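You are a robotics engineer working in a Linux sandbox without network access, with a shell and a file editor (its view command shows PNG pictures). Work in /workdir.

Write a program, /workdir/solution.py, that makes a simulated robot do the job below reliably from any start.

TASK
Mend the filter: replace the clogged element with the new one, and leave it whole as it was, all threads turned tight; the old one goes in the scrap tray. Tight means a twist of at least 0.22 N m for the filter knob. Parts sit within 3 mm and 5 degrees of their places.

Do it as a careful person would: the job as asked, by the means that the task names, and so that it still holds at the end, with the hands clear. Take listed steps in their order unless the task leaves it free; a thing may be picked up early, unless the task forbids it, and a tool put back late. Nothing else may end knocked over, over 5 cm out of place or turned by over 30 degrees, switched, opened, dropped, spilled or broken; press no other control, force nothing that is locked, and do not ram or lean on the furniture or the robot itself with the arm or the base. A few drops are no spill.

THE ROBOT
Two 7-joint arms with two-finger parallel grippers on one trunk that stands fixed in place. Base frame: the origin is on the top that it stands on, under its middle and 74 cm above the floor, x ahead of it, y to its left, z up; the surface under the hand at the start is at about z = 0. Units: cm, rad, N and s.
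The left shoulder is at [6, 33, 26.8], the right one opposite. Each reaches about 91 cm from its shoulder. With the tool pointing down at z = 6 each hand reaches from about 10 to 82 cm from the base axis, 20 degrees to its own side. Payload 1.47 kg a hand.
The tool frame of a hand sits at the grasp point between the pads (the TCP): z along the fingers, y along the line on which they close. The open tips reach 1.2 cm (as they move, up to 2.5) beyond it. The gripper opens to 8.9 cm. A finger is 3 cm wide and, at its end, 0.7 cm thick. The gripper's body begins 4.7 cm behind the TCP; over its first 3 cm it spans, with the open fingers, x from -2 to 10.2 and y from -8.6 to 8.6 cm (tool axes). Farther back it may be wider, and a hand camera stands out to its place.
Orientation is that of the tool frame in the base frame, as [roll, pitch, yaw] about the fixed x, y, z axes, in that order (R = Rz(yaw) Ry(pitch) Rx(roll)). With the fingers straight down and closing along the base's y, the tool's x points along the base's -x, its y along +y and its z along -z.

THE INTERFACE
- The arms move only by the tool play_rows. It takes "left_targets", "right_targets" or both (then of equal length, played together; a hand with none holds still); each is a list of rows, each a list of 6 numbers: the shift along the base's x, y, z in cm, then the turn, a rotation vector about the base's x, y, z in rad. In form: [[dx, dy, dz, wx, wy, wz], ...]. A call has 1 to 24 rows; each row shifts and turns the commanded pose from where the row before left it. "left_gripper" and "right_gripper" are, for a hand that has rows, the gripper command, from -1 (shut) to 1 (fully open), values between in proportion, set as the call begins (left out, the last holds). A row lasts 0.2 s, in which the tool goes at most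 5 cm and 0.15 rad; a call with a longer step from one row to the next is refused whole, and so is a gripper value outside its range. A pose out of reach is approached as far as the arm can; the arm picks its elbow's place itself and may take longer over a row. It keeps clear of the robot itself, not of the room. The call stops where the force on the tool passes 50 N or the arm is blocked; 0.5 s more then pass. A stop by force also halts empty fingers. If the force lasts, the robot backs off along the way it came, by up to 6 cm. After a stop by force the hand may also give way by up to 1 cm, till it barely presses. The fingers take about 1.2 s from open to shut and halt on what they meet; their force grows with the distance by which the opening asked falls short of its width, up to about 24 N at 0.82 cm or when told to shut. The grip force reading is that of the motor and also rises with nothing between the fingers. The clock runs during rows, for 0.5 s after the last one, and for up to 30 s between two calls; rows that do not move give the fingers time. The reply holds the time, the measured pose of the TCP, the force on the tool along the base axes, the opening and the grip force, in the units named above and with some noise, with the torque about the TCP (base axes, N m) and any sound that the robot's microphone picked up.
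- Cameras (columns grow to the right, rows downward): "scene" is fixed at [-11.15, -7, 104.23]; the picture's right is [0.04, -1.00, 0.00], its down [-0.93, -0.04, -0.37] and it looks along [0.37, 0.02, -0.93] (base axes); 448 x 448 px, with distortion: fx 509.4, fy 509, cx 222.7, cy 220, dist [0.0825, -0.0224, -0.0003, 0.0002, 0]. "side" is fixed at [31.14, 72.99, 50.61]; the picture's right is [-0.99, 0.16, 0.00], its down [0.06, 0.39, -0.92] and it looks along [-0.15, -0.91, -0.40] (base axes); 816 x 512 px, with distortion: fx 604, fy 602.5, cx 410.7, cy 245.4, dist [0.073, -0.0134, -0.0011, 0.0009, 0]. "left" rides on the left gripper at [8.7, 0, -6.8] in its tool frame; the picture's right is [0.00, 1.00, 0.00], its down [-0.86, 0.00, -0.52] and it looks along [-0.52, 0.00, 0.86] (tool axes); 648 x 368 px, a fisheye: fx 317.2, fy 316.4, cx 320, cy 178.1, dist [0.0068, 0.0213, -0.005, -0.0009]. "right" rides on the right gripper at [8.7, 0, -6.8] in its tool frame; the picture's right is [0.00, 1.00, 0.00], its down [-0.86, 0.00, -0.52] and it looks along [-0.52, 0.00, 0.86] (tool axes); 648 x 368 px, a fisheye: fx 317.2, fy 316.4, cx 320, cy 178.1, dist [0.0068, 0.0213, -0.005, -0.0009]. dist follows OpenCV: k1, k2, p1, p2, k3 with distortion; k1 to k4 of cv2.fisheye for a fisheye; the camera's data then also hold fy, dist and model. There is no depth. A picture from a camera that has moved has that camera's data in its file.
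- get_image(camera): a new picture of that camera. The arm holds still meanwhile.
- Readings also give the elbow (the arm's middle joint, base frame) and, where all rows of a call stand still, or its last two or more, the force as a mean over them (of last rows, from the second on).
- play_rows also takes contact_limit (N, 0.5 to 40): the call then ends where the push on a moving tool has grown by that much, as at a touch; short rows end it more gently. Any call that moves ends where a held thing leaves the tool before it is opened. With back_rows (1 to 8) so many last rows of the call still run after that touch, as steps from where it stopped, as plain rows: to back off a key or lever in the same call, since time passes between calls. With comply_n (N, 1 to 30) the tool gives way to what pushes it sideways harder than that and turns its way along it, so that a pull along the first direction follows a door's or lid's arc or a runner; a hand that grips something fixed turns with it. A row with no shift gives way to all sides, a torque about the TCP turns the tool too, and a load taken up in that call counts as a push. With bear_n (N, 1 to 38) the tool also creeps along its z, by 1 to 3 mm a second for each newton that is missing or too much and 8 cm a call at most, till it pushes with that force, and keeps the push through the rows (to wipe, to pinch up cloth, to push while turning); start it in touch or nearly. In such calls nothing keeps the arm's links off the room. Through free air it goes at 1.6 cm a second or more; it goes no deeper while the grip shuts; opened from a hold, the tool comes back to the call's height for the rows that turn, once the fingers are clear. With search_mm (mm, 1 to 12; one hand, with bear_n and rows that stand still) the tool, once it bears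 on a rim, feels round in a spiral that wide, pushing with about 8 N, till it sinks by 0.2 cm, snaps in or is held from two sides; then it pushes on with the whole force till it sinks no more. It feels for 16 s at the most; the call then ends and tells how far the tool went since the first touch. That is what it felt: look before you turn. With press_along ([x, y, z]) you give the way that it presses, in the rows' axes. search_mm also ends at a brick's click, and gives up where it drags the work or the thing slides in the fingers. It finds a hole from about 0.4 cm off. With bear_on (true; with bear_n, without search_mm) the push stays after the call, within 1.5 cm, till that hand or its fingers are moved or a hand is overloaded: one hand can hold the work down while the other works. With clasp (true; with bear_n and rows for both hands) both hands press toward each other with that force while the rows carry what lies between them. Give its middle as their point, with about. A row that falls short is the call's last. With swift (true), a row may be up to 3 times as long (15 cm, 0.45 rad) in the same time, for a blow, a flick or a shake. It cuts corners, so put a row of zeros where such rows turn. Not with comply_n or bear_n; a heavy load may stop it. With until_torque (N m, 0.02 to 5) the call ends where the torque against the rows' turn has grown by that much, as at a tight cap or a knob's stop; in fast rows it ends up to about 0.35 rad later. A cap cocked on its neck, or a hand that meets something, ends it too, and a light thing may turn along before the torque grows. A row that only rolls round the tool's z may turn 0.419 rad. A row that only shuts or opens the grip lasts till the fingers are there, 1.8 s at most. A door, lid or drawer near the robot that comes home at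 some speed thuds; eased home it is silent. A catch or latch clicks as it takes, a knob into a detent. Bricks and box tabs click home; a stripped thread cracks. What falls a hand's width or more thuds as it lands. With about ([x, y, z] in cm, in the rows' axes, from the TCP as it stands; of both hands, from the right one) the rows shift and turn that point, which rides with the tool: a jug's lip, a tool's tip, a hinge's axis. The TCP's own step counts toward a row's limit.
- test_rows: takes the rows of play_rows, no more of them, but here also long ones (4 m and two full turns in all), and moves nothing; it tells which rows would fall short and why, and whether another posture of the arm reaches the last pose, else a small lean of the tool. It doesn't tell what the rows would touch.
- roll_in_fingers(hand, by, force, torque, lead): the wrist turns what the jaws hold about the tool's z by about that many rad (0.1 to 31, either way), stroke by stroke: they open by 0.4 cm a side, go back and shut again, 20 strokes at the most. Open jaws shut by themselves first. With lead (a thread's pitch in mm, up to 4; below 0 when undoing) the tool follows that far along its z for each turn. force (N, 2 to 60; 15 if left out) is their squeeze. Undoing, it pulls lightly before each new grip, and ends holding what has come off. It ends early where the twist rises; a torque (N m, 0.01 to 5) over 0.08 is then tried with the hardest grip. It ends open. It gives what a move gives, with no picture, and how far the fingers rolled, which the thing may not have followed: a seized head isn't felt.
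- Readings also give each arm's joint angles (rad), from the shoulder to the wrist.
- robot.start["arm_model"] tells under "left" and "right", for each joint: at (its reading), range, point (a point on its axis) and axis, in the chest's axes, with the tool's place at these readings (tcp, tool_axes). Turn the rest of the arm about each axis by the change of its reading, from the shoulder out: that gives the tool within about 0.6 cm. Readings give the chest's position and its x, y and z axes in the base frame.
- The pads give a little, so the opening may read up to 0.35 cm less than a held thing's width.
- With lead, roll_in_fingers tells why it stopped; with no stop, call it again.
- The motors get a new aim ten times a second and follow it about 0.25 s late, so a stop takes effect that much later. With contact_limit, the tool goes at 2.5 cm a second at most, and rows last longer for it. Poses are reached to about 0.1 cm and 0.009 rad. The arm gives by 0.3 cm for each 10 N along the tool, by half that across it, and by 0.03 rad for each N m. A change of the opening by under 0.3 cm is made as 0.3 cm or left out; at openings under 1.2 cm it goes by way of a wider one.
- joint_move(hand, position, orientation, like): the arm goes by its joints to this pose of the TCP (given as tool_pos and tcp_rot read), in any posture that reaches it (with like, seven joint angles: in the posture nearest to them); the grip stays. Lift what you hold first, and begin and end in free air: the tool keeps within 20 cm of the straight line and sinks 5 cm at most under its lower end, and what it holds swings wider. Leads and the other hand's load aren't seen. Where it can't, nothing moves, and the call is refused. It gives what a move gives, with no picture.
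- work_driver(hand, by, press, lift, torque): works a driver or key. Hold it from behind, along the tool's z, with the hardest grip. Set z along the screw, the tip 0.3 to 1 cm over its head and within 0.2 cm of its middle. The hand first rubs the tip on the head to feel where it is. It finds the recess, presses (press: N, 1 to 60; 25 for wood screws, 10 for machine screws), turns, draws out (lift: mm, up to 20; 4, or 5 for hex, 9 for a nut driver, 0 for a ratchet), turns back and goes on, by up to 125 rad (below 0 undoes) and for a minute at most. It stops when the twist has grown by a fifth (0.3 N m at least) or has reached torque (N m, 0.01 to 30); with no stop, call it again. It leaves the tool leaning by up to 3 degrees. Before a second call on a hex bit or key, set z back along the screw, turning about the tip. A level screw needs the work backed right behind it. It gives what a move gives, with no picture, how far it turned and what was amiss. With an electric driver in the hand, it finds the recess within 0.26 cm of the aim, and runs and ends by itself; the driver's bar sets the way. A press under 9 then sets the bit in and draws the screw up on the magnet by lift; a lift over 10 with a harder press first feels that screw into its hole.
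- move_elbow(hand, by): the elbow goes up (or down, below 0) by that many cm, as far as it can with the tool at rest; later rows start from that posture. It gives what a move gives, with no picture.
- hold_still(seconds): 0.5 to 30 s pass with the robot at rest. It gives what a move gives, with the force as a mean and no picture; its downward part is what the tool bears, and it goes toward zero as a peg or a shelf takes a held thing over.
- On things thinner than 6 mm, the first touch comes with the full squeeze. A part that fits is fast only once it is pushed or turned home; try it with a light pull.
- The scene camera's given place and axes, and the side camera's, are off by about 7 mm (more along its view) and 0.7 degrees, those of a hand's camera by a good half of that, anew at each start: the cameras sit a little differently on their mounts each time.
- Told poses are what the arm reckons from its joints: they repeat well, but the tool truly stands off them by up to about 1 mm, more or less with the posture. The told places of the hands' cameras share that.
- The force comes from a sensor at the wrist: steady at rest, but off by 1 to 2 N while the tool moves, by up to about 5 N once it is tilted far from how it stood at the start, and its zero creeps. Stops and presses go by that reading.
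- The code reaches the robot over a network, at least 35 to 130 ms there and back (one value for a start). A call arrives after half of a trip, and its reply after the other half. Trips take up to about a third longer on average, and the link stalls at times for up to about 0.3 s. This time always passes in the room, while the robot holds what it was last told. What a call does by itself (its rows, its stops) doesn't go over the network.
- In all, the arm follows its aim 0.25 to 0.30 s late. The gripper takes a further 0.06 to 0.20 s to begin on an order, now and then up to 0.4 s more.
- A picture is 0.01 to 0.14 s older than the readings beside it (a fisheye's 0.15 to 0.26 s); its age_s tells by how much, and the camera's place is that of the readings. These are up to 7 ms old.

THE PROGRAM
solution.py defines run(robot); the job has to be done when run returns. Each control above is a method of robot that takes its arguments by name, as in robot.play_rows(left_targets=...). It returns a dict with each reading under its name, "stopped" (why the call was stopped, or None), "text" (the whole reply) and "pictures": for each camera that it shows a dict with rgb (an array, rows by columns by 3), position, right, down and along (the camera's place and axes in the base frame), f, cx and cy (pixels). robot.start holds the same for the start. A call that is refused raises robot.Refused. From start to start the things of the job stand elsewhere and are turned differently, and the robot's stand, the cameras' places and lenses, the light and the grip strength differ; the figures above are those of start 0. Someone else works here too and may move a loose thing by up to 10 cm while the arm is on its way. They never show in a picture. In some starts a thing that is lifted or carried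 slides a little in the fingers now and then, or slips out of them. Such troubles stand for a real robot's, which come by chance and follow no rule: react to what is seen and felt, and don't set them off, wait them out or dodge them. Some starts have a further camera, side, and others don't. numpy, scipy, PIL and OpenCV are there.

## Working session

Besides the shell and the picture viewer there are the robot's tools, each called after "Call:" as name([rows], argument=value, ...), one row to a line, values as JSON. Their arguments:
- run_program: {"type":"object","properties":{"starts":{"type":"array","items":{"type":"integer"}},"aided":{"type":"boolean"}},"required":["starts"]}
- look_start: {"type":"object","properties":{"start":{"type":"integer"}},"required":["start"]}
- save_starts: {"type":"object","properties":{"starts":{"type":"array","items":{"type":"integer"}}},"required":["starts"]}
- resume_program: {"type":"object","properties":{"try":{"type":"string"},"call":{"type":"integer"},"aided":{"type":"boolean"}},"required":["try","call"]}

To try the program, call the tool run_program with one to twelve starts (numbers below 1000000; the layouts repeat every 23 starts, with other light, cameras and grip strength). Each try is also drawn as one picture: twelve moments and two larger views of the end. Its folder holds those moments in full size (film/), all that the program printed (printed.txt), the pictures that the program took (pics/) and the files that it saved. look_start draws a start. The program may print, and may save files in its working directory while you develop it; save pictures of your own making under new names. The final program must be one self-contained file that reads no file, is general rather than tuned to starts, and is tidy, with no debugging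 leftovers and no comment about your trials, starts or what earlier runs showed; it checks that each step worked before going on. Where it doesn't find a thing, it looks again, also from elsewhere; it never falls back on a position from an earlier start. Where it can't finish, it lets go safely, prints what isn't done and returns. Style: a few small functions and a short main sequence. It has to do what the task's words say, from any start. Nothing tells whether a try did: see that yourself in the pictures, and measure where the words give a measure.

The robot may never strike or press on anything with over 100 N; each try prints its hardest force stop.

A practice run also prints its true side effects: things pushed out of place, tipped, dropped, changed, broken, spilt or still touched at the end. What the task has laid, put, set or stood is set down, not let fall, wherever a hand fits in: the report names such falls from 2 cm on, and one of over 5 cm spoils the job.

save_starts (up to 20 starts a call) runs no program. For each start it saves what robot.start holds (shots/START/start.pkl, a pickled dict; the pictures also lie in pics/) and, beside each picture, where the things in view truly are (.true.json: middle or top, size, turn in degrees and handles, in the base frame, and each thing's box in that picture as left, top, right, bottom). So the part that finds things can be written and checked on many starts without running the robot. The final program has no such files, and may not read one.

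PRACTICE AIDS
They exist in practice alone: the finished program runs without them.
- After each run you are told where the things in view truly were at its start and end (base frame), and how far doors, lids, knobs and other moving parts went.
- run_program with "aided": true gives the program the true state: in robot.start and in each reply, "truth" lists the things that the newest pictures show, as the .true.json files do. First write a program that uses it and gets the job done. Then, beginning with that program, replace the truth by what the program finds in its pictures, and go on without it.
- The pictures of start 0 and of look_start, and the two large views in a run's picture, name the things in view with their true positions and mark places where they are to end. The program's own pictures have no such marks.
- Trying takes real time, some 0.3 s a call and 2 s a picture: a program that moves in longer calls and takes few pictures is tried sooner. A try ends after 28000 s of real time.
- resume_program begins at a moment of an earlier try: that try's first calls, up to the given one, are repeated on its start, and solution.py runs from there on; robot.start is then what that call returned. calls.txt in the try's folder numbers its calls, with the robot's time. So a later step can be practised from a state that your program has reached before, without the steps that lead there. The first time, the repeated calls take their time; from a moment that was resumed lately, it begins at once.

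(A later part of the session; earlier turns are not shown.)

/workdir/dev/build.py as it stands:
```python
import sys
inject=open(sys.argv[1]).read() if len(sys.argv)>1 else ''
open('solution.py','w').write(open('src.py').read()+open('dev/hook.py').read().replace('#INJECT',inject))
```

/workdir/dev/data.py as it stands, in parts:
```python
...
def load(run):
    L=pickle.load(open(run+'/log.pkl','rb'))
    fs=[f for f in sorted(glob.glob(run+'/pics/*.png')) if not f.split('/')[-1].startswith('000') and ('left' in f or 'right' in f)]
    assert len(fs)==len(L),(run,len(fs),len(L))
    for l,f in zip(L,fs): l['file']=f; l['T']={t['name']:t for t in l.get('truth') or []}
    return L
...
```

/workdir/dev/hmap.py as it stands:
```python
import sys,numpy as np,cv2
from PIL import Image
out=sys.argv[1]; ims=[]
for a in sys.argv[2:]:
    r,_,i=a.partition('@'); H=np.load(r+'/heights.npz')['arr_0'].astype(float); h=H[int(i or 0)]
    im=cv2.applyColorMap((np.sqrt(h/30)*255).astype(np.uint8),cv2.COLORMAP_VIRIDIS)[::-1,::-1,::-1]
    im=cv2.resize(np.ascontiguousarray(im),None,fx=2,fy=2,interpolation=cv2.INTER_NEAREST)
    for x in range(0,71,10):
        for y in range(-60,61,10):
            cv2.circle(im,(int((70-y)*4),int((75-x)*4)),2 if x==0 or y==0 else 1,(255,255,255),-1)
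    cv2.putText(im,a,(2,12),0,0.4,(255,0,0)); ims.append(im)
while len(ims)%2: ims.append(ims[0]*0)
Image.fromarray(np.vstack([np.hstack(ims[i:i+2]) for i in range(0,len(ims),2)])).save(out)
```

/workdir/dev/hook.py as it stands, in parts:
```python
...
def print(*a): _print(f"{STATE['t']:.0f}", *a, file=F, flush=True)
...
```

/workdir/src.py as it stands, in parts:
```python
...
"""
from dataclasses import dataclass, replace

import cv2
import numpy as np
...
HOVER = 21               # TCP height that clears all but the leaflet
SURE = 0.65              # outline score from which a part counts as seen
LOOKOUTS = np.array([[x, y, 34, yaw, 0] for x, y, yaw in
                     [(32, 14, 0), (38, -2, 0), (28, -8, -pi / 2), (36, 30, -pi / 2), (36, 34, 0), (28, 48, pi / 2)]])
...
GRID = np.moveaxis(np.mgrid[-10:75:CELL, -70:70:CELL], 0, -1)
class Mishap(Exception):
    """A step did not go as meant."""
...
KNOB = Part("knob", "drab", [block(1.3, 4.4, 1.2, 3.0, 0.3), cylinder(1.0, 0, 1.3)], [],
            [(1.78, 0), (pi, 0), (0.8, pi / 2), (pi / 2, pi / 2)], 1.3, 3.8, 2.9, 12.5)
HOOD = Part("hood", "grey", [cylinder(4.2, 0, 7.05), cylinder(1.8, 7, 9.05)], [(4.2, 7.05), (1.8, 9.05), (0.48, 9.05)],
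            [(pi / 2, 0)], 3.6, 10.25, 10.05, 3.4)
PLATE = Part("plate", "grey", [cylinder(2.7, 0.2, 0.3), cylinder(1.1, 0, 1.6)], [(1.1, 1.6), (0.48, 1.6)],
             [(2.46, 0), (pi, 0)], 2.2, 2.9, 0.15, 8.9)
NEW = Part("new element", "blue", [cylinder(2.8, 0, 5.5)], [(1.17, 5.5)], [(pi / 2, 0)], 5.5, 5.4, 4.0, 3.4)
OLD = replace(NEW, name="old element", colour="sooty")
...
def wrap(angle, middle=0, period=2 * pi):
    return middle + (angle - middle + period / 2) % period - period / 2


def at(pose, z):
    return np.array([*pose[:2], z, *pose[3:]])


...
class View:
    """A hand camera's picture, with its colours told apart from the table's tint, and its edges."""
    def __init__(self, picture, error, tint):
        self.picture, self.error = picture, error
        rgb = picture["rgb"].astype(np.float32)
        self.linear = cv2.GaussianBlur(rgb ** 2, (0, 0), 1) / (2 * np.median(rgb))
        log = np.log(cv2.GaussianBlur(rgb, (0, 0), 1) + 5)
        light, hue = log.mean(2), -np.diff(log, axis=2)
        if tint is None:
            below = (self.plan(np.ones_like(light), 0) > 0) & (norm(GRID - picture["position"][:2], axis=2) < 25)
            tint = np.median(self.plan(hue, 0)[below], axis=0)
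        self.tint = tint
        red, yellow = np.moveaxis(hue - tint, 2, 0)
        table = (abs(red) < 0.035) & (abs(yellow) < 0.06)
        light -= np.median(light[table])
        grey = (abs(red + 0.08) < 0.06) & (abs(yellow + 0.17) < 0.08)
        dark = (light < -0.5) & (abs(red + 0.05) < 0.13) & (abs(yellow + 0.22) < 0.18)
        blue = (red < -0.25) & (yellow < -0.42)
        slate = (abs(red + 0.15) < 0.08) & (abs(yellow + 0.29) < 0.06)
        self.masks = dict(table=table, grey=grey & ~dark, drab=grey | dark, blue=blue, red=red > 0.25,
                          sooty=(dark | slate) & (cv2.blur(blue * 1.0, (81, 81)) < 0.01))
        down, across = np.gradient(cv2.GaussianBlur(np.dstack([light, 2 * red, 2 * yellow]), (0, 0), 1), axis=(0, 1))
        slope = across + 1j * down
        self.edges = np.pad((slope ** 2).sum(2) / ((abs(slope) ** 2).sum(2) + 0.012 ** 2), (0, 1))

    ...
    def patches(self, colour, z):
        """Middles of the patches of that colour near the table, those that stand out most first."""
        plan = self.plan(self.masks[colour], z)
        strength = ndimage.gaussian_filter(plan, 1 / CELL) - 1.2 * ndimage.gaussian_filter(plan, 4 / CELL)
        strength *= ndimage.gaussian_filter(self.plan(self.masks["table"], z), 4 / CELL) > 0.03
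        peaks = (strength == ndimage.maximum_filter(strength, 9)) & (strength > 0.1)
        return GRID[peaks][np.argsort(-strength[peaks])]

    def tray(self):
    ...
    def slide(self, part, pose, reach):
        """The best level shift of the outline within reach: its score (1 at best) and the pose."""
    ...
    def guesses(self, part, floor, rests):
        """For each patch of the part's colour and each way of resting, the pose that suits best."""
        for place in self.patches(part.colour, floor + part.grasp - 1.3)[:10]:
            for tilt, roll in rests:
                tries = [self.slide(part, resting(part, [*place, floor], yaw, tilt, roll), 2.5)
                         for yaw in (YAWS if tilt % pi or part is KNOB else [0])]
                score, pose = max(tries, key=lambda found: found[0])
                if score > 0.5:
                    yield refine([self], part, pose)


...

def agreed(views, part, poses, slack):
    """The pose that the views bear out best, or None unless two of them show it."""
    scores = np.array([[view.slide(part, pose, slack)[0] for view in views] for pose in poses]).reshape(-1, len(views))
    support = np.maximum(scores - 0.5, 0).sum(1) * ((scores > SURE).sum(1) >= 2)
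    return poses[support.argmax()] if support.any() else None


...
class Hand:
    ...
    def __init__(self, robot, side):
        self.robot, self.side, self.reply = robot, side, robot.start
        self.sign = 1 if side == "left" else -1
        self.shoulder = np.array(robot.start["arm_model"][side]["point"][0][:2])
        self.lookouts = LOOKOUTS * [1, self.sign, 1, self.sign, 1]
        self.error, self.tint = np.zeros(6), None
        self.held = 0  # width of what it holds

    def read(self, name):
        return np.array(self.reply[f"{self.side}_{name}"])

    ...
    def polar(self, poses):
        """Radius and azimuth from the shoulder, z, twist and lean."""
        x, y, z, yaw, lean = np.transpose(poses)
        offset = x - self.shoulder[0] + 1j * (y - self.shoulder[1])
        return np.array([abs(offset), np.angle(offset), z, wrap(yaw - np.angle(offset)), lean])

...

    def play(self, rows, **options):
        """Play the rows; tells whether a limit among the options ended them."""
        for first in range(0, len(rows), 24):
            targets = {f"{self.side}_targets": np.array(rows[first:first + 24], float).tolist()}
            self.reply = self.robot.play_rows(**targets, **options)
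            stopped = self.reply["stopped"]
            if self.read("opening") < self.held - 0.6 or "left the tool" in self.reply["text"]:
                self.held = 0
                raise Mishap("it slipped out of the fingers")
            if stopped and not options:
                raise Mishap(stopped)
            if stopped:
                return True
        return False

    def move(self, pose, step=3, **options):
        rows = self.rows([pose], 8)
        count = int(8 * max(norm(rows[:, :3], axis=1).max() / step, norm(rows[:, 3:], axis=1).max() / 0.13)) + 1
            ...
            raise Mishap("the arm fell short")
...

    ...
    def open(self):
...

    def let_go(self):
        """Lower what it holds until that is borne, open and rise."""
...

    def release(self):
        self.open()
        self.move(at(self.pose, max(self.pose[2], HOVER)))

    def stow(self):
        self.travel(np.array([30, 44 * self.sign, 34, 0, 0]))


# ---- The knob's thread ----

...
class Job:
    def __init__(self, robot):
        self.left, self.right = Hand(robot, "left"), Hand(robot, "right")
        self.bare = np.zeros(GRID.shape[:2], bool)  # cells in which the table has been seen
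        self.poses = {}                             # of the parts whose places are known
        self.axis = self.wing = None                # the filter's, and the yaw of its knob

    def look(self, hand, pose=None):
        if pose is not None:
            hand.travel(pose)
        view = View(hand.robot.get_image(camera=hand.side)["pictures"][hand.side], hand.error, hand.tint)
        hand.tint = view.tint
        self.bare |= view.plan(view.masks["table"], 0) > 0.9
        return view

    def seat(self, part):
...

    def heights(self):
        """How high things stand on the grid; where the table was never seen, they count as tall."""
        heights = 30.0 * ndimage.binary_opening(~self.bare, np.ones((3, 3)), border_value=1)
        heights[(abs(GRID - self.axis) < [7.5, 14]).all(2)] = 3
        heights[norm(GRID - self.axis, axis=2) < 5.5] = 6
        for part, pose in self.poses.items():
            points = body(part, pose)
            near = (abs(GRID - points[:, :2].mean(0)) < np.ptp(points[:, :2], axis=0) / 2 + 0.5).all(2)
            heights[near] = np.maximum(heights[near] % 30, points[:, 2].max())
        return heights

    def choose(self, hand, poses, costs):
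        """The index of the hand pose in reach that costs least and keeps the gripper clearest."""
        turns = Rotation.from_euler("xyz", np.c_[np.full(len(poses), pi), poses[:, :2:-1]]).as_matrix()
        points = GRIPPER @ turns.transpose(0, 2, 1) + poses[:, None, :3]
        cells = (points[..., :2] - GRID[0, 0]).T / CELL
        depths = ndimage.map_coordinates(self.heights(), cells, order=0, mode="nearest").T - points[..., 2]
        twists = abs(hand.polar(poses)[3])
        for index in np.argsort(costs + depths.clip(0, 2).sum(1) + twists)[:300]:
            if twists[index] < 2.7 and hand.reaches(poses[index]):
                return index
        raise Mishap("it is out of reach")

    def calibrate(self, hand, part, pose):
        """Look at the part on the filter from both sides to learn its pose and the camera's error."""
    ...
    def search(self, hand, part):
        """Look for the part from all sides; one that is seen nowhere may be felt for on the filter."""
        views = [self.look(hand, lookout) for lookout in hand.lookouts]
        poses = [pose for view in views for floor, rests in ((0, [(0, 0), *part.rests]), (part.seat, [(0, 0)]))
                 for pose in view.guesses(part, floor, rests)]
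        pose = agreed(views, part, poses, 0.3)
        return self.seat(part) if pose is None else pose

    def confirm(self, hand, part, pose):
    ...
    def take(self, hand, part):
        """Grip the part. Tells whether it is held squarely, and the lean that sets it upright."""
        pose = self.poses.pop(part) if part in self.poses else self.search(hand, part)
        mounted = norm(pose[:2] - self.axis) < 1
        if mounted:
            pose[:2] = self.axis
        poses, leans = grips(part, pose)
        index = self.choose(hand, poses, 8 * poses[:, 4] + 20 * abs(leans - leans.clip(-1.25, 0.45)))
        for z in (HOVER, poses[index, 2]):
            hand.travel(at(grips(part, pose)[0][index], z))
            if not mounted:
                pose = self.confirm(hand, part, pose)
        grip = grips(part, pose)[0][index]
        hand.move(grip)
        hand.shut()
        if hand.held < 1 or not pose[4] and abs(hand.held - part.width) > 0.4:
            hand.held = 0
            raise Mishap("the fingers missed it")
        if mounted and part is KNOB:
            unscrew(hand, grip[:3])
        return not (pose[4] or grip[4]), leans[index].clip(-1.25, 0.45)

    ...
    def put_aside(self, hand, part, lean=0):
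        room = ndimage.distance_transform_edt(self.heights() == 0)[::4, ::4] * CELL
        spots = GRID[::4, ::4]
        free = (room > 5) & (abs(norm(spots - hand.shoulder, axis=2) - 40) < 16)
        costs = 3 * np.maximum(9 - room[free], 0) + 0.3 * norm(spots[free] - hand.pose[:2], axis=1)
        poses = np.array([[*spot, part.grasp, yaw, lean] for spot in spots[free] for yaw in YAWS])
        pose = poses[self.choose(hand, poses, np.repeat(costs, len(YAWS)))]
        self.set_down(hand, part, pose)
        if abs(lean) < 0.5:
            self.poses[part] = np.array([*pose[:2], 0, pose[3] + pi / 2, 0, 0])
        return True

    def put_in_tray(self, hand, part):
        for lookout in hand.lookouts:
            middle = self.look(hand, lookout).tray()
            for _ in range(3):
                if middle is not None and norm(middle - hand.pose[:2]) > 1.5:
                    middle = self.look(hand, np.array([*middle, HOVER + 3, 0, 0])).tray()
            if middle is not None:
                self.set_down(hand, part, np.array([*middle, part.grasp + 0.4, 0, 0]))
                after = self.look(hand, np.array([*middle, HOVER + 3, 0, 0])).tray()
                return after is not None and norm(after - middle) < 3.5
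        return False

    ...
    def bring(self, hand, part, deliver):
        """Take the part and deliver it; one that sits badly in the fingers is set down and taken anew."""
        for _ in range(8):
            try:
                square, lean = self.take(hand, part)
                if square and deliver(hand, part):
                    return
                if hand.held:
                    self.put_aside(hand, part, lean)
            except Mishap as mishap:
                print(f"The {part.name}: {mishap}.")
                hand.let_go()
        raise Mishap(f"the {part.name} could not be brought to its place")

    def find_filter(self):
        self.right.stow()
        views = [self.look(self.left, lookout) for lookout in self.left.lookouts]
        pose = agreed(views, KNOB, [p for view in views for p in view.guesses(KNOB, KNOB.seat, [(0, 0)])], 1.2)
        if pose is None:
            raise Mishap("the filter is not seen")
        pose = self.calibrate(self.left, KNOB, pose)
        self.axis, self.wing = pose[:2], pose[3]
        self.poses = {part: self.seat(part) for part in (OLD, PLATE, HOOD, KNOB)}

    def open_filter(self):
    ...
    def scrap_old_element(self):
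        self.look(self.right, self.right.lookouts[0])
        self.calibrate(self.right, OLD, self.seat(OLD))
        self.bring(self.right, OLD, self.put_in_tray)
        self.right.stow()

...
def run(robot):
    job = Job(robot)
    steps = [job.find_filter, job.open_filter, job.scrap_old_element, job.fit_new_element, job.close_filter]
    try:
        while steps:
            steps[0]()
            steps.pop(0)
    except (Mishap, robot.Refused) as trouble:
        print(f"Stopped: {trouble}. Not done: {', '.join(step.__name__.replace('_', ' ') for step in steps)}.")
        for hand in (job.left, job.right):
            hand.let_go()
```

View /workdir/v/m.png

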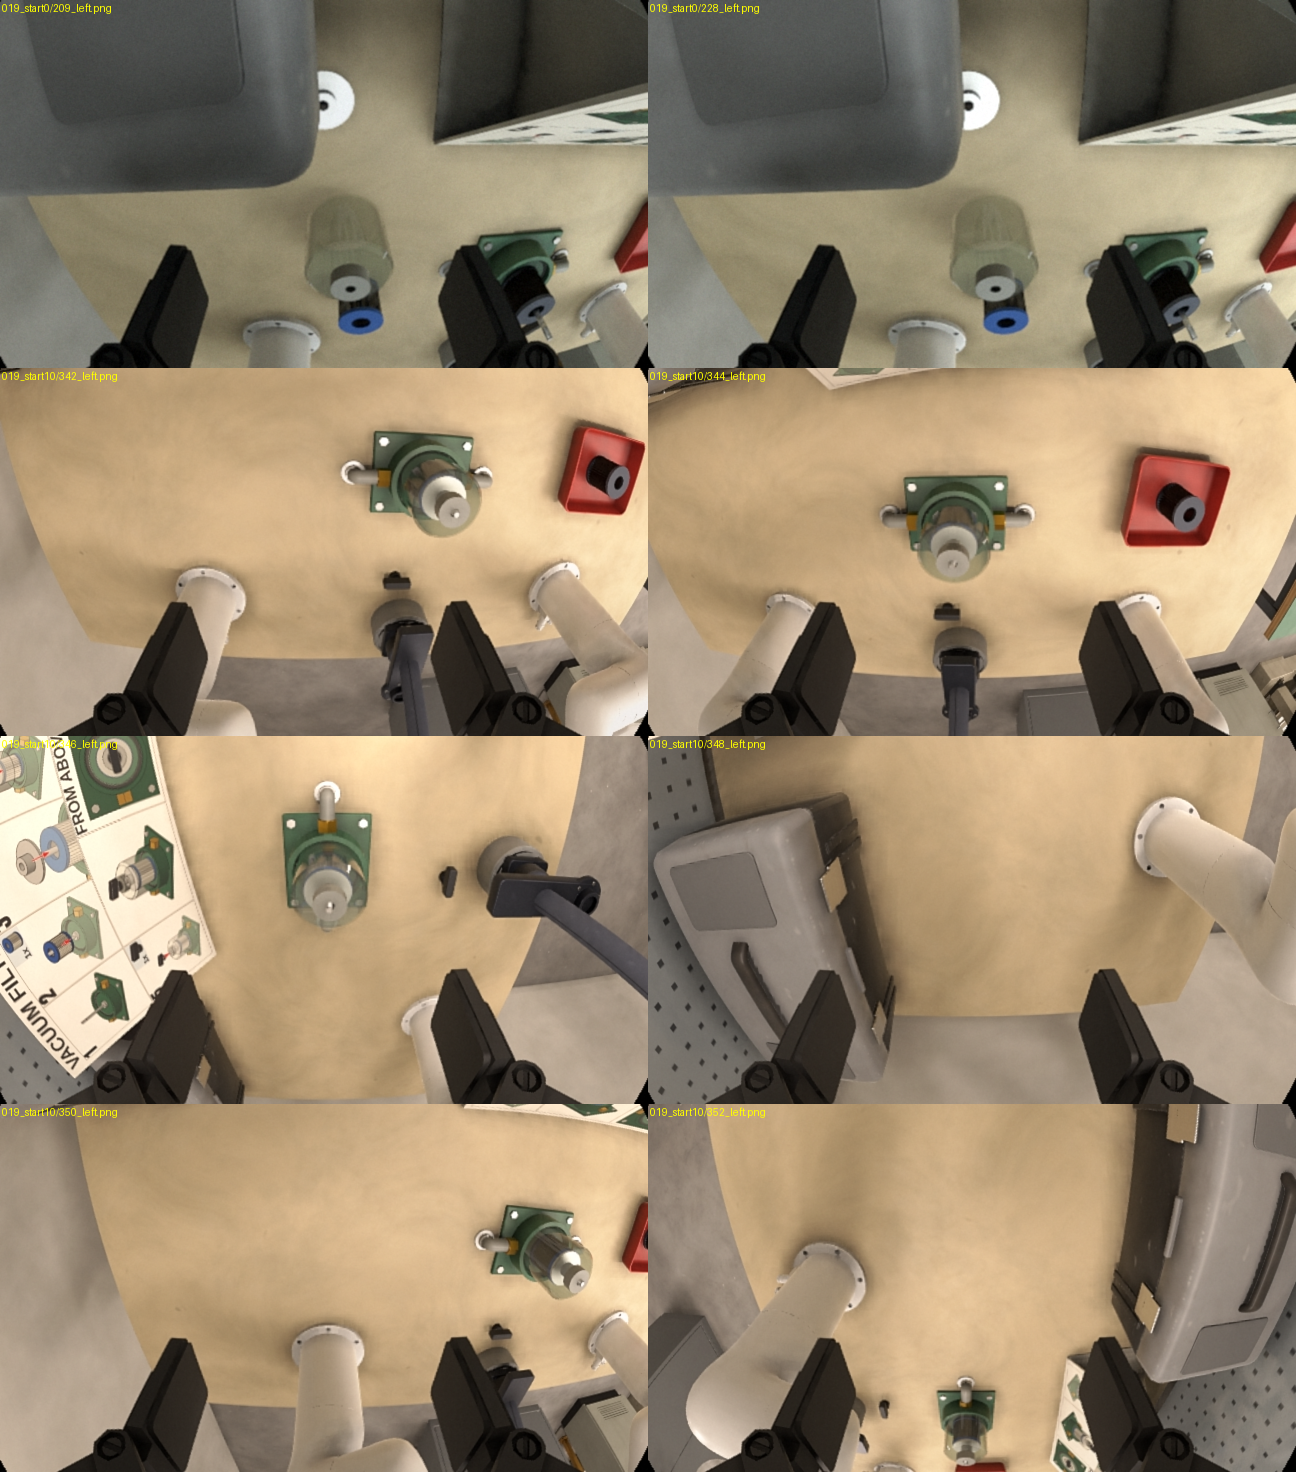

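```bash
cd /workdir && cat > dev/dbg1.py <<'E'
import sys; sys.path[:0]=['.','dev']
from src import *; from data import *
np.set_printoptions(suppress=True,precision=2,linewidth=200)
L=load('runs/019_start10'); err,tint=[l['cal'] for l in L if 'cal' in l and l['side']=='left'][0]
for l in [l for l in L if l['tag'].startswith('search knob')][:6]:
    v=View(pic(l),err,tint); p=v.patches('drab',2.5); d=norm(p-[10,2],axis=1)
    pose=np.array([10,2,0,np.radians(0),0,0.])
    print(len(p),d.argmin(),d.min(),v.slide(KNOB,pose,0.5), p[:10].tolist())
E
python dev/dbg1.py
```

```text
24 19 0.0 (np.float64(0.8032994538174167), array([10.,  2.,  0.,  0.,  0.,  0.])) [[28.0, 9.5], [-1.5, -33.5], [22.5, -5.0], [-10.0, -42.5], [26.0, -1.0], [6.0, -27.5], [11.5, -31.0], [34.5, 69.5], [-10.0, 18.5], [-10.0, 23.5]]
31 13 0.5 (np.float64(0.7603898909916088), array([10.  ,  1.62,  0.  ,  0.  ,  0.  ,  0.  ])) [[54.0, 47.5], [28.5, -9.0], [28.0, 8.5], [20.5, 0.5], [-10.0, 57.5], [47.5, 15.0], [52.5, 38.0], [25.5, -1.0], [-10.0, 14.0], [12.0, -34.0]]
30 12 0.5 (np.float64(0.9312352535183953), array([10.  ,  1.67,  0.  ,  0.  ,  0.  ,  0.  ])) [[27.5, -10.0], [54.5, -17.5], [-10.0, -20.5], [27.0, 6.0], [-10.0, -12.5], [4.0, 20.0], [49.0, -8.5], [24.5, 66.5], [-10.0, 17.0], [47.5, 1.5]]
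14 0 24.12985702402731 (np.float64(0.0), array([9.64, 1.64, 0.  , 0.  , 0.  , 0.  ])) [[-10.0, 15.5], [-10.0, 49.5], [11.5, 58.5], [-10.0, 58.5], [74.5, 17.0], [43.5, 69.5], [11.5, 31.0], [26.5, 69.5], [55.0, 30.0], [-1.0, 33.5]]
26 21 0.7071067811865476 (np.float64(0.8538006935798513), array([10.44,  1.56,  0.  ,  0.  ,  0.  ,  0.  ])) [[28.5, 10.5], [21.5, -12.5], [-10.0, 41.0], [-1.0, -34.0], [45.0, 69.5], [51.0, -10.5], [17.5, 69.5], [10.5, 29.5], [27.5, 69.5], [7.5, 59.0]]
30 14 0.5 (np.float64(0.9439351094239451), array([10.5,  2. ,  0. ,  0. ,  0. ,  0. ])) [[27.5, -19.5], [27.5, 12.0], [8.5, 38.0], [10.0, -26.0], [5.0, -27.0], [-10.0, 42.5], [-10.0, 51.5], [-10.0, 60.5], [26.0, -1.5], [27.5, -12.5]]
```

```bash
cd /workdir && cp src.py dev/src_v1.py && python - <<'E'
s=open('src.py').read()
def rep(a,b,n=1):
    global s
    assert s.count(a)==n,(a,s.count(a)); s=s.replace(a,b)
rep('''        self.masks = dict(table=table, grey''','''        table = ndimage.binary_erosion(table & (light > -0.5), iterations=2)
        self.masks = dict(table=table, grey''')
rep('''        """Middles of the patches of that colour near the table, those that stand out most first."""''','''        """Middles of the patches of that colour near the table."""''')
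rep('''        peaks = (strength == ndimage.maximum_filter(strength, 9)) & (strength > 0.1)
        return GRID[peaks][np.argsort(-strength[peaks])]
''','''        return GRID[(strength == ndimage.maximum_filter(strength, 9)) & (strength > 0.1) & (GRID[..., 0] > -5)]
''')
rep("floor + part.grasp - 1.3)[:10]:","floor + part.grasp - 1.3):")
rep('''def agreed(views, part, poses, slack):
    """The pose that the views bear out best, or None unless two of them show it."""
    scores = np.array([[view.slide(part, pose, slack)[0] for view in views] for pose in poses]).reshape(-1, len(views))
    support = np.maximum(scores - 0.5, 0).sum(1) * ((scores > SURE).sum(1) >= 2)
    return poses[support.argmax()] if support.any() else None
''','''def support(views, part, pose, slack):
    """How well the views bear the pose out; not at all unless two of them show it."""
    scores = np.array([view.slide(part, pose, slack)[0] for view in views])
    return np.maximum(scores - 0.5, 0).sum() * (sum(scores > SURE) >= 2)
''')
rep('''        self.lookouts = LOOKOUTS * [1, self.sign, 1, self.sign, 1]
''','''        self.offsets = cycle(OFFSETS)
''')
rep('''from dataclasses import dataclass, replace
''','''from dataclasses import dataclass, replace
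from itertools import cycle
''')
rep('''YAWS = ''','''OFFSETS = [(0, 0, 0, 0, 0), (-3, -8, 0, -0.5, 0), (5, 6, 0, 0.5, 0)]  # of one round of lookouts from the next
YAWS = ''')
rep('''    def play(self, rows, **options):''','''    def lookouts(self):
        """Poses from which to view the table; each round is from somewhat elsewhere."""
        return filter(self.reaches, (LOOKOUTS + next(self.offsets)) * [1, self.sign, 1, self.sign, 1])

    def play(self, rows, **options):''')
rep('''    def release(self):
        self.open()
        self.move(at(self.pose, max(self.pose[2], HOVER)))
''','''    def release(self):
        self.open()
        self.move(at(self.pose, max(self.pose[2], HOVER)))

    def back_off(self):
        """Rise; keep what it holds unless that is fast."""
        if not self.held or self.move(at(self.pose, max(self.pose[2], HOVER)), contact_limit=12):
            self.release()
''')
rep('''        self.bare = np.zeros(GRID.shape[:2], bool)  # cells in which the table has been seen
        self.poses = {}                             # of the parts whose places are known
        self.axis = self.wing = None                # the filter's, and the yaw of its knob
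''','''        self.bare = np.zeros(GRID.shape[:2])  # how often the table was seen in each cell
        self.poses = {}                       # of the parts whose places are known
        self.failed = []                      # hand poses at which a step with the present part failed
        self.axis = self.wing = None          # the filter's, and the yaw of its knob
''')
rep('self.bare |= view.plan','self.bare += view.plan')
rep('binary_opening(~self.bare,','binary_opening(self.bare < 2,')
rep('''        twists = abs(hand.polar(poses)[3])
''','''        twists = abs(hand.polar(poses)[3])
        for failed in self.failed:
            costs = costs + 10 * (norm(poses[:, :2] - failed[:2], axis=1) < 5) * (abs(wrap(poses[:, 3] - failed[3])) < 1)
''')
rep('''        views = [self.look(hand, lookout) for lookout in hand.lookouts]
        poses = [pose for view in views for floor, rests in ((0, [(0, 0), *part.rests]), (part.seat, [(0, 0)]))
                 for pose in view.guesses(part, floor, rests)]
        pose = agreed(views, part, poses, 0.3)
        return self.seat(part) if pose is None else pose
''','''        views = [self.look(hand, lookout) for lookout in hand.lookouts()]
        poses = [pose for view in views for floor, rests in ((0, [(0, 0), *part.rests]), (part.seat, [(0, 0)]))
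                 for pose in view.guesses(part, floor, rests)]
        return max([self.seat(part), *poses], key=lambda pose: support(views, part, pose, 0.3)
                   * 0.7 ** sum(norm(pose[:2] - failed[:2]) < 5 for failed in self.failed))
''')
rep("not pose[4] and abs(hand.held - part.width) > 0.4:","not pose[4] and not -0.5 < hand.held - part.width < 0.3:")
rep("[(pi / 2, 0)], 5.5, 5.4, 4.0, 3.4)","[(pi / 2, 0)], 5.6, 5.4, 4.0, 3.4)")
rep('''        free = (room > 5) & (abs(norm(spots - hand.shoulder, axis=2) - 40) < 16)
        costs = 3 * np.maximum(9 - room[free], 0) + 0.3 * norm(spots[free] - hand.pose[:2], axis=1)
''','''        free = (room > 5) & (abs(norm(spots - hand.shoulder, axis=2) - 39) < 15) & (spots[..., 0] > 15)
        free &= hand.sign * (spots[..., 1] - self.axis[1]) > 10
        costs = 3 * np.maximum(10 - room[free], 0) + 0.2 * norm(spots[free] - hand.pose[:2], axis=1)
''')
rep("        for lookout in hand.lookouts:\n","        for lookout in hand.lookouts():\n")
rep('''        for _ in range(8):
            try:
                square, lean = self.take(hand, part)
                if square and deliver(hand, part):
                    return
                if hand.held:
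                    self.put_aside(hand, part, lean)
            except Mishap as mishap:
                print(f"The {part.name}: {mishap}.")
                hand.let_go()
''','''        self.failed, lean = [], 0
        for attempt in range(10):
            try:
                if attempt:
                    hand.back_off()
                if hand.held:
                    self.put_aside(hand, part, lean)
                square, lean = self.take(hand, part)
                if square and deliver(hand, part):
                    return
            except Mishap as mishap:
                print(f"The {part.name}: {mishap}.")
                self.failed.append(hand.pose)
''')
rep('''        views = [self.look(self.left, lookout) for lookout in self.left.lookouts]
        pose = agreed(views, KNOB, [p for view in views for p in view.guesses(KNOB, KNOB.seat, [(0, 0)])], 1.2)
        if pose is None:
            raise Mishap("the filter is not seen")
        pose = self.calibrate(self.left, KNOB, pose)
        self.axis, self.wing = pose[:2], pose[3]
        self.poses = {part: self.seat(part) for part in (OLD, PLATE, HOOD, KNOB)}
''','''        for _ in OFFSETS:
            views = [self.look(self.left, lookout) for lookout in self.left.lookouts()]
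            poses = [pose for view in views for pose in view.guesses(KNOB, KNOB.seat, [(0, 0)])]
            pose = max(poses, key=lambda pose: support(views, KNOB, pose, 1.2), default=None)
            if poses and support(views, KNOB, pose, 1.2):
                pose = self.calibrate(self.left, KNOB, pose)
                self.axis, self.wing = pose[:2], pose[3]
                self.poses = {part: self.seat(part) for part in (OLD, PLATE, HOOD, KNOB)}
                return
        raise Mishap("the filter is not seen")
''')
rep("self.look(self.right, self.right.lookouts[0])","self.look(self.right, next(self.right.lookouts()))")
rep('''        for hand in (job.left, job.right):
            hand.let_go()
''','''        for hand in (job.left, job.right):
            with suppress(Mishap, robot.Refused):
                hand.let_go()
''')
rep('''from dataclasses import''','''from contextlib import suppress
from dataclasses import''')
open('src.py','w').write(s)
E
python dev/build.py && python -c "import solution" && echo ok
```

```text
ok
```

```bash
cd /workdir && python - <<'E'
s=open('src.py').read()
def rep(a,b,n=1):
    global s
    assert s.count(a)==n,(a,s.count(a)); s=s.replace(a,b)
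rep("self.look(self.right, next(self.right.lookouts()))","self.look(self.right)")
rep('''                    self.put_aside(hand, part, lean)
                square, lean''','''                    self.put_aside(hand, part, lean)
                lean = 0
                square, lean''')
open('src.py','w').write(s)
E
python dev/build.py
```

```text
(no output)
```

Call:
run_program(starts=[0,1,3,4,5,6,7,8,9,10,11,12], aided=true)

```text
start 0: the program ran to its end; ended at 776 s after 452 calls; force stops 0; side effects: none; picture: runs/020_start0/film.png
truly, at the start (base frame, cm): new element middle [18.7, 21.7, 2.8], turned -18.0 degrees; hold-down plate middle [22.3, 0.0, 9.7], turned -90.0 degrees; filter hood middle [22.3, 0.0, 7.9], turned -90.0 degrees; filter knob middle [22.3, 0.0, 14.0], turned -90.0 degrees; clogged element middle [22.3, 0.0, 6.2], turned -90.0 degrees; tray top [25.8, -33.0, 0.4], turned -90.0 degrees; leaflet middle [50.8, -4.7, 13.3], turned -87.0 degrees; scrap tray middle [25.8, -33.0, 1.8], turned -90.0 degrees; tool box lid middle [55.2, 47.0, 16.7], turned to -0.0 degrees (shut 0.0, open 105.0)
truly, at the end (base frame, cm): new element middle [22.3, 0.0, 6.2], turned -39.0 degrees; hold-down plate middle [22.4, 0.1, 9.7], turned -90.0 degrees; filter hood middle [22.4, 0.1, 7.9], turned -90.0 degrees; filter knob middle [22.3, 0.0, 13.9], turned 88.0 degrees; clogged element middle [24.8, -33.0, 3.2], turned -158.0 degrees; tray top [25.8, -33.0, 0.4], turned -90.0 degrees; tool box lid middle [55.2, 47.0, 16.7], turned to -0.0 degrees (shut 0.0, open 105.0); scrap tray middle [25.8, -33.0, 1.8], turned -90.0 degrees; tool box middle [55.3, 47.0, 6.2], turned -87.0 degrees
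truly, parts that move: tool box lid turns from 0 (shut) to 105 (open) degrees: -0 at the start, -0 to -0 on the way, -0 at the end

start 1: the program ran to its end; ended at 685 s after 394 calls; force stops 0; side effects: none; picture: runs/020_start1/film.png
truly, at the start (base frame, cm): new element middle [31.2, 32.9, 2.8], turned -50.0 degrees; hold-down plate middle [32.3, 5.0, 9.7], turned -90.0 degrees; filter hood middle [32.3, 5.0, 7.9], turned -90.0 degrees; filter knob middle [32.3, 5.0, 14.0], turned -90.0 degrees; clogged element middle [32.3, 5.0, 6.2], turned -90.0 degrees; tray top [35.8, -28.0, 0.4], turned -90.0 degrees; leaflet middle [55.3, 3.7, 13.3], turned -94.0 degrees; scrap tray middle [35.8, -28.0, 1.8], turned -90.0 degrees
truly, at the end (base frame, cm): new element middle [32.3, 5.1, 6.2], turned -4.0 degrees; hold-down plate middle [32.4, 5.1, 9.7], turned -89.0 degrees; filter hood middle [32.3, 5.1, 7.9], turned -90.0 degrees; filter knob middle [32.3, 5.0, 13.9], turned -120.0 degrees; clogged element middle [35.4, -28.0, 3.2], turned -135.0 degrees; tray top [35.8, -28.0, 0.4], turned -90.0 degrees; scrap tray middle [35.8, -28.0, 1.8], turned -90.0 degrees; tool box lid middle [65.2, 52.0, 16.7], turned to -0.0 degrees (shut 0.0, open 105.0)
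truly, parts that move: tool box lid turns from 0 (shut) to 105 (open) degrees: -0 at the start, -0 to -0 on the way, -0 at the end

start 3: the program ran to its end; ended at 899 s after 473 calls; force stops 0; side effects: none; picture: runs/020_start3/film.png
truly, at the start (base frame, cm): new element middle [24.4, 31.2, 2.8], turned -164.0 degrees; hold-down plate middle [22.3, 5.0, 9.7], turned -90.0 degrees; filter hood middle [22.3, 5.0, 7.9], turned -90.0 degrees; filter knob middle [22.3, 5.0, 14.0], turned -90.0 degrees; clogged element middle [22.3, 5.0, 6.2], turned -90.0 degrees; tray top [25.8, -28.0, 0.4], turned -90.0 degrees; leaflet middle [50.8, 8.1, 13.3], turned -94.0 degrees
truly, at the end (base frame, cm): new element middle [22.3, 5.1, 6.2], turned 38.0 degrees; hold-down plate middle [22.3, 5.0, 9.7], turned -90.0 degrees; filter hood middle [22.3, 5.1, 7.9], turned -90.0 degrees; filter knob middle [22.3, 5.0, 13.9], turned 85.0 degrees; clogged element middle [25.9, -28.0, 3.2], turned -158.0 degrees; tray top [25.8, -28.0, 0.4], turned -90.0 degrees; tool box lid middle [55.2, 52.0, 16.7], turned to -0.0 degrees (shut 0.0, open 105.0); scrap tray middle [25.8, -28.0, 1.8], turned -90.0 degrees; tool box middle [55.3, 52.0, 6.2], turned -87.0 degrees
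truly, parts that move: tool box lid turns from 0 (shut) to 105 (open) degrees: -0 at the start, -0 to -0 on the way, -0 at the end

start 4: the program ran to its end; ended at 1066 s after 631 calls; force stops 0; side effects: none; picture: runs/020_start4/film.png
truly, at the start (base frame, cm): new element middle [10.3, 22.1, 2.8], turned 82.0 degrees; hold-down plate middle [27.3, 10.0, 9.7], turned -90.0 degrees; filter hood middle [27.3, 10.0, 7.9], turned -90.0 degrees; filter knob middle [27.3, 10.0, 14.0], turned -90.0 degrees; clogged element middle [27.3, 10.0, 6.2], turned -90.0 degrees; tray top [30.8, -23.0, 0.4], turned -90.0 degrees; leaflet middle [46.8, 11.5, 13.3], turned -91.0 degrees; scrap tray middle [30.8, -23.0, 1.8], turned -90.0 degrees
truly, at the end (base frame, cm): new element middle [27.2, 10.0, 6.2], turned 61.0 degrees; hold-down plate middle [27.4, 10.1, 9.7], turned 162.0 degrees; filter hood middle [27.4, 10.0, 7.9], turned 157.0 degrees; filter knob middle [27.3, 10.0, 13.9], turned -90.0 degrees; clogged element middle [30.5, -23.0, 3.2], turned -158.0 degrees; tray top [30.8, -23.0, 0.4], turned -90.0 degrees; tool box lid middle [60.2, 57.0, 16.7], turned to -0.0 degrees (shut 0.0, open 105.0); scrap tray middle [30.8, -23.0, 1.8], turned -90.0 degrees; leaflet middle [46.8, 11.5, 13.3], turned -91.0 degrees; tool box middle [60.3, 57.0, 6.2], turned -87.0 degrees
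truly, parts that move: tool box lid turns from 0 (shut) to 105 (open) degrees: -0 at the start, -0 to -0 on the way, -0 at the end

start 5: the program ran to its end; ended at 726 s after 434 calls; force stops 0; side effects: none; picture: runs/020_start5/film.png
truly, at the start (base frame, cm): new element middle [35.3, 24.1, 2.8], turned 45.0 degrees; hold-down plate middle [27.3, 5.0, 9.7], turned -90.0 degrees; filter hood middle [27.3, 5.0, 7.9], turned -90.0 degrees; filter knob middle [27.3, 5.0, 14.0], turned -90.0 degrees; clogged element middle [27.3, 5.0, 6.2], turned -90.0 degrees; tray top [30.8, -28.0, 0.4], turned -90.0 degrees; leaflet middle [57.1, -2.2, 13.3], turned -87.0 degrees; scrap tray middle [30.8, -28.0, 1.8], turned -90.0 degrees
truly, at the end (base frame, cm): new element middle [27.3, 5.0, 6.2], turned 23.0 degrees; hold-down plate middle [27.3, 5.0, 9.7], turned -90.0 degrees; filter hood middle [27.2, 5.0, 7.9], turned -89.0 degrees; filter knob middle [27.3, 5.0, 13.9], turned 90.0 degrees; clogged element middle [30.5, -28.0, 3.2], turned -158.0 degrees; tray top [30.8, -28.0, 0.4], turned -90.0 degrees; tool box lid middle [60.2, 52.0, 16.7], turned to -0.0 degrees (shut 0.0, open 105.0); scrap tray middle [30.8, -28.0, 1.8], turned -90.0 degrees; tool box middle [60.3, 52.0, 6.2], turned -87.0 degrees
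truly, parts that move: tool box lid turns from 0 (shut) to 105 (open) degrees: -0 at the start, -0 to -0 on the way, -0 at the end

start 6: the program ran to its end; ended at 853 s after 489 calls; force stops 0; side effects: none; picture: runs/020_start6/film.png
truly, at the start (base frame, cm): new element middle [30.2, 38.0, 2.8], turned -160.0 degrees; hold-down plate middle [27.3, 10.0, 9.7], turned -90.0 degrees; filter hood middle [27.3, 10.0, 7.9], turned -90.0 degrees; filter knob middle [27.3, 10.0, 14.0], turned -90.0 degrees; clogged element middle [27.3, 10.0, 6.2], turned -90.0 degrees; tray top [30.8, -23.0, 0.4], turned -90.0 degrees; leaflet middle [53.7, 2.3, 13.3], turned -77.0 degrees; tool box lid middle [60.2, 57.0, 16.7], turned to -0.0 degrees (shut 0.0, open 105.0)
truly, at the end (base frame, cm): new element middle [27.2, 10.0, 6.2], turned -137.0 degrees; hold-down plate middle [27.4, 10.1, 9.7], turned -90.0 degrees; filter hood middle [45.7, 24.4, 4.7], turned 93.0 degrees; filter knob middle [42.0, 32.0, 1.5], turned 0.0 degrees; clogged element middle [30.5, -23.0, 3.2], turned -158.0 degrees; tray top [30.8, -23.0, 0.4], turned -90.0 degrees; leaflet middle [53.9, 2.0, 13.3], turned -77.0 degrees; scrap tray middle [30.8, -23.0, 1.8], turned -90.0 degrees
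truly, parts that move: tool box lid turns from 0 (shut) to 105 (open) degrees: -0 at the start, -0 to -0 on the way, -0 at the end

start 7: the program ran to its end; ended at 681 s after 390 calls; force stops 0; side effects: none; picture: runs/020_start7/film.png
truly, at the start (base frame, cm): new element middle [28.4, 35.0, 2.8], turned -42.0 degrees; hold-down plate middle [22.3, 0.0, 9.7], turned -90.0 degrees; filter hood middle [22.3, 0.0, 7.9], turned -90.0 degrees; filter knob middle [22.3, 0.0, 14.0], turned -90.0 degrees; clogged element middle [22.3, 0.0, 6.2], turned -90.0 degrees; tray top [25.8, -33.0, 0.4], turned -90.0 degrees; leaflet middle [51.3, -3.0, 13.3], turned -83.0 degrees; scrap tray middle [25.8, -33.0, 1.8], turned -90.0 degrees; tool box lid middle [55.2, 47.0, 16.7], turned to -0.0 degrees (shut 0.0, open 105.0)
truly, at the end (base frame, cm): new element middle [22.3, 0.1, 6.2], turned -21.0 degrees; hold-down plate middle [22.3, 0.1, 9.7], turned -90.0 degrees; filter hood middle [22.4, 0.0, 7.9], turned -90.0 degrees; filter knob middle [22.3, 0.0, 13.9], turned 90.0 degrees; clogged element middle [25.5, -33.0, 3.2], turned -157.0 degrees; tool box lid middle [55.2, 47.0, 16.7], turned to -0.0 degrees (shut 0.0, open 105.0); scrap tray middle [25.8, -33.0, 1.8], turned -90.0 degrees; tool box middle [55.3, 47.0, 6.2], turned -87.0 degrees
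truly, parts that move: tool box lid turns from 0 (shut) to 105 (open) degrees: -0 at the start, -0 to -0 on the way, -0 at the end

start 8: the program ran to its end; ended at 84 s after 61 calls; force stops 0; side effects: none; picture: runs/020_start8/film.png
truly, at the start (base frame, cm): new element middle [30.9, 16.2, 2.8], turned 154.0 degrees; hold-down plate middle [22.3, 0.0, 9.7], turned -90.0 degrees; filter hood middle [22.3, 0.0, 7.9], turned -90.0 degrees; filter knob middle [22.3, 0.0, 14.0], turned -90.0 degrees; clogged element middle [22.3, 0.0, 6.2], turned -90.0 degrees; tray top [25.8, -33.0, 0.4], turned -90.0 degrees; leaflet middle [52.4, -2.7, 13.3], turned -96.0 degrees; scrap tray middle [25.8, -33.0, 1.8], turned -90.0 degrees
truly, at the end (base frame, cm): new element middle [30.9, 16.2, 2.8], turned 154.0 degrees; hold-down plate middle [22.3, 0.0, 9.7], turned -90.0 degrees; filter hood middle [22.3, 0.0, 7.9], turned -90.0 degrees; filter knob middle [22.3, 0.0, 14.0], turned -90.0 degrees; clogged element middle [22.3, 0.0, 6.2], turned -90.0 degrees; tray top [25.8, -33.0, 0.4], turned -90.0 degrees; tool box lid middle [55.2, 47.0, 16.7], turned to -0.0 degrees (shut 0.0, open 105.0); scrap tray middle [25.8, -33.0, 1.8], turned -90.0 degrees; tool box middle [55.3, 47.0, 6.2], turned -87.0 degrees
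truly, parts that move: tool box lid turns from 0 (shut) to 105 (open) degrees: -0 at the start, -0 to -0 on the way, -0 at the end

start 9: the program ran to its end; ended at 984 s after 578 calls; force stops 0; side effects: none; picture: runs/020_start9/film.png
truly, at the start (base frame, cm): new element middle [41.7, 30.3, 2.8], turned -121.0 degrees; hold-down plate middle [32.3, 0.0, 9.7], turned -90.0 degrees; filter hood middle [32.3, 0.0, 7.9], turned -90.0 degrees; filter knob middle [32.3, 0.0, 14.0], turned -90.0 degrees; clogged element middle [32.3, 0.0, 6.2], turned -90.0 degrees; tray top [35.8, -33.0, 0.4], turned -90.0 degrees; leaflet middle [58.9, -2.1, 13.3], turned -93.0 degrees; scrap tray middle [35.8, -33.0, 1.8], turned -90.0 degrees
truly, at the end (base frame, cm): new element middle [32.2, 0.1, 6.2], turned 154.0 degrees; hold-down plate middle [32.3, 0.1, 9.7], turned -79.0 degrees; filter hood middle [32.4, 0.1, 7.9], turned 92.0 degrees; filter knob middle [32.3, 0.0, 13.9], turned 91.0 degrees; clogged element middle [35.5, -33.1, 3.2], turned -135.0 degrees; tray top [35.8, -33.0, 0.4], turned -90.0 degrees; scrap tray middle [35.8, -33.0, 1.8], turned -90.0 degrees; tool box lid middle [65.4, 47.0, 16.7], turned to -0.0 degrees (shut 0.0, open 105.0)
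truly, parts that move: tool box lid turns from 0 (shut) to 105 (open) degrees: -0 at the start, -0 to -0 on the way, -0 at the end

start 10: the program ran to its end; ended at 1042 s after 632 calls; force stops 0; side effects: none; picture: runs/020_start10/film.png
truly, at the start (base frame, cm): new element middle [14.9, 10.6, 2.8], turned -162.0 degrees; hold-down plate middle [27.3, 0.0, 9.7], turned -90.0 degrees; filter hood middle [27.3, 0.0, 7.9], turned -90.0 degrees; filter knob middle [27.3, 0.0, 14.0], turned -90.0 degrees; clogged element middle [27.3, 0.0, 6.2], turned -90.0 degrees; tray top [30.8, -33.0, 0.4], turned -90.0 degrees; leaflet middle [57.5, -4.0, 13.3], turned -84.0 degrees; scrap tray middle [30.8, -33.0, 1.8], turned -90.0 degrees
truly, at the end (base frame, cm): new element middle [27.3, 0.0, 6.2], turned -163.0 degrees; hold-down plate middle [27.3, 0.0, 9.7], turned -17.0 degrees; filter hood middle [27.4, 0.1, 7.9], turned -90.0 degrees; filter knob middle [27.3, 0.0, 13.9], turned 91.0 degrees; clogged element middle [30.6, -33.0, 3.2], turned -162.0 degrees; tray top [30.8, -33.0, 0.4], turned -90.0 degrees; scrap tray middle [30.8, -33.0, 1.8], turned -90.0 degrees; tool box lid middle [60.2, 47.0, 16.7], turned to -0.0 degrees (shut 0.0, open 105.0); tool box middle [60.3, 47.0, 6.2], turned -87.0 degrees
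truly, parts that move: tool box lid turns from 0 (shut) to 105 (open) degrees: -0 at the start, -0 to -0 on the way, -0 at the end

start 11: the program ran to its end; ended at 690 s after 404 calls; force stops 0; side effects: none; picture: runs/020_start11/film.png
truly, at the start (base frame, cm): new element middle [28.6, 23.4, 2.8], turned 95.0 degrees; hold-down plate middle [27.3, 5.0, 9.7], turned -90.0 degrees; filter hood middle [27.3, 5.0, 7.9], turned -90.0 degrees; filter knob middle [27.3, 5.0, 14.0], turned -90.0 degrees; clogged element middle [27.3, 5.0, 6.2], turned -90.0 degrees; tray top [30.8, -28.0, 0.4], turned -90.0 degrees; leaflet middle [53.1, 5.8, 13.3], turned -99.0 degrees; scrap tray middle [30.8, -28.0, 1.8], turned -90.0 degrees
truly, at the end (base frame, cm): new element middle [27.3, 5.1, 6.2], turned 117.0 degrees; hold-down plate middle [27.3, 5.1, 9.7], turned -90.0 degrees; filter hood middle [27.4, 5.0, 7.9], turned -90.0 degrees; filter knob middle [27.3, 5.0, 13.9], turned 93.0 degrees; clogged element middle [30.4, -28.0, 3.2], turned -158.0 degrees; tray top [30.8, -28.0, 0.4], turned -90.0 degrees; tool box lid middle [60.2, 52.0, 16.7], turned to -0.0 degrees (shut 0.0, open 105.0); scrap tray middle [30.8, -28.0, 1.8], turned -90.0 degrees; tool box middle [60.3, 52.0, 6.2], turned -87.0 degrees
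truly, parts that move: tool box lid turns from 0 (shut) to 105 (open) degrees: -0 at the start, -0 to -0 on the way, -0 at the end

start 12: the program ran to its end; ended at 879 s after 494 calls; force stops 0; side effects: none; picture: runs/020_start12/film.png
truly, at the start (base frame, cm): new element middle [28.8, 34.6, 2.8], turned -166.0 degrees; hold-down plate middle [27.3, 5.0, 9.7], turned -90.0 degrees; filter hood middle [27.3, 5.0, 7.9], turned -90.0 degrees; filter knob middle [27.3, 5.0, 14.0], turned -90.0 degrees; clogged element middle [27.3, 5.0, 6.2], turned -90.0 degrees; tray top [30.8, -28.0, 0.4], turned -90.0 degrees; leaflet middle [57.7, -3.1, 13.3], turned -102.0 degrees; tool box lid middle [60.2, 52.0, 16.7], turned to -0.0 degrees (shut 0.0, open 105.0); scrap tray middle [30.8, -28.0, 1.8], turned -90.0 degrees; tool box middle [60.3, 52.0, 6.2], turned -87.0 degrees
truly, at the end (base frame, cm): new element middle [27.2, 5.0, 6.2], turned -120.0 degrees; hold-down plate middle [27.4, 5.0, 9.7], turned -79.0 degrees; filter hood middle [27.4, 5.1, 7.9], turned -95.0 degrees; filter knob middle [27.3, 5.0, 13.9], turned 88.0 degrees; clogged element middle [31.1, -28.0, 3.2], turned 122.0 degrees; tool box lid middle [60.2, 52.0, 16.7], turned to -0.0 degrees (shut 0.0, open 105.0); scrap tray middle [30.8, -28.0, 1.8], turned -90.0 degrees; tool box middle [60.3, 52.0, 6.2], turned -87.0 degrees
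truly, parts that move: tool box lid turns from 0 (shut) to 105 (open) degrees: -0 at the start, -0 to -0 on the way, -0 at the end
```

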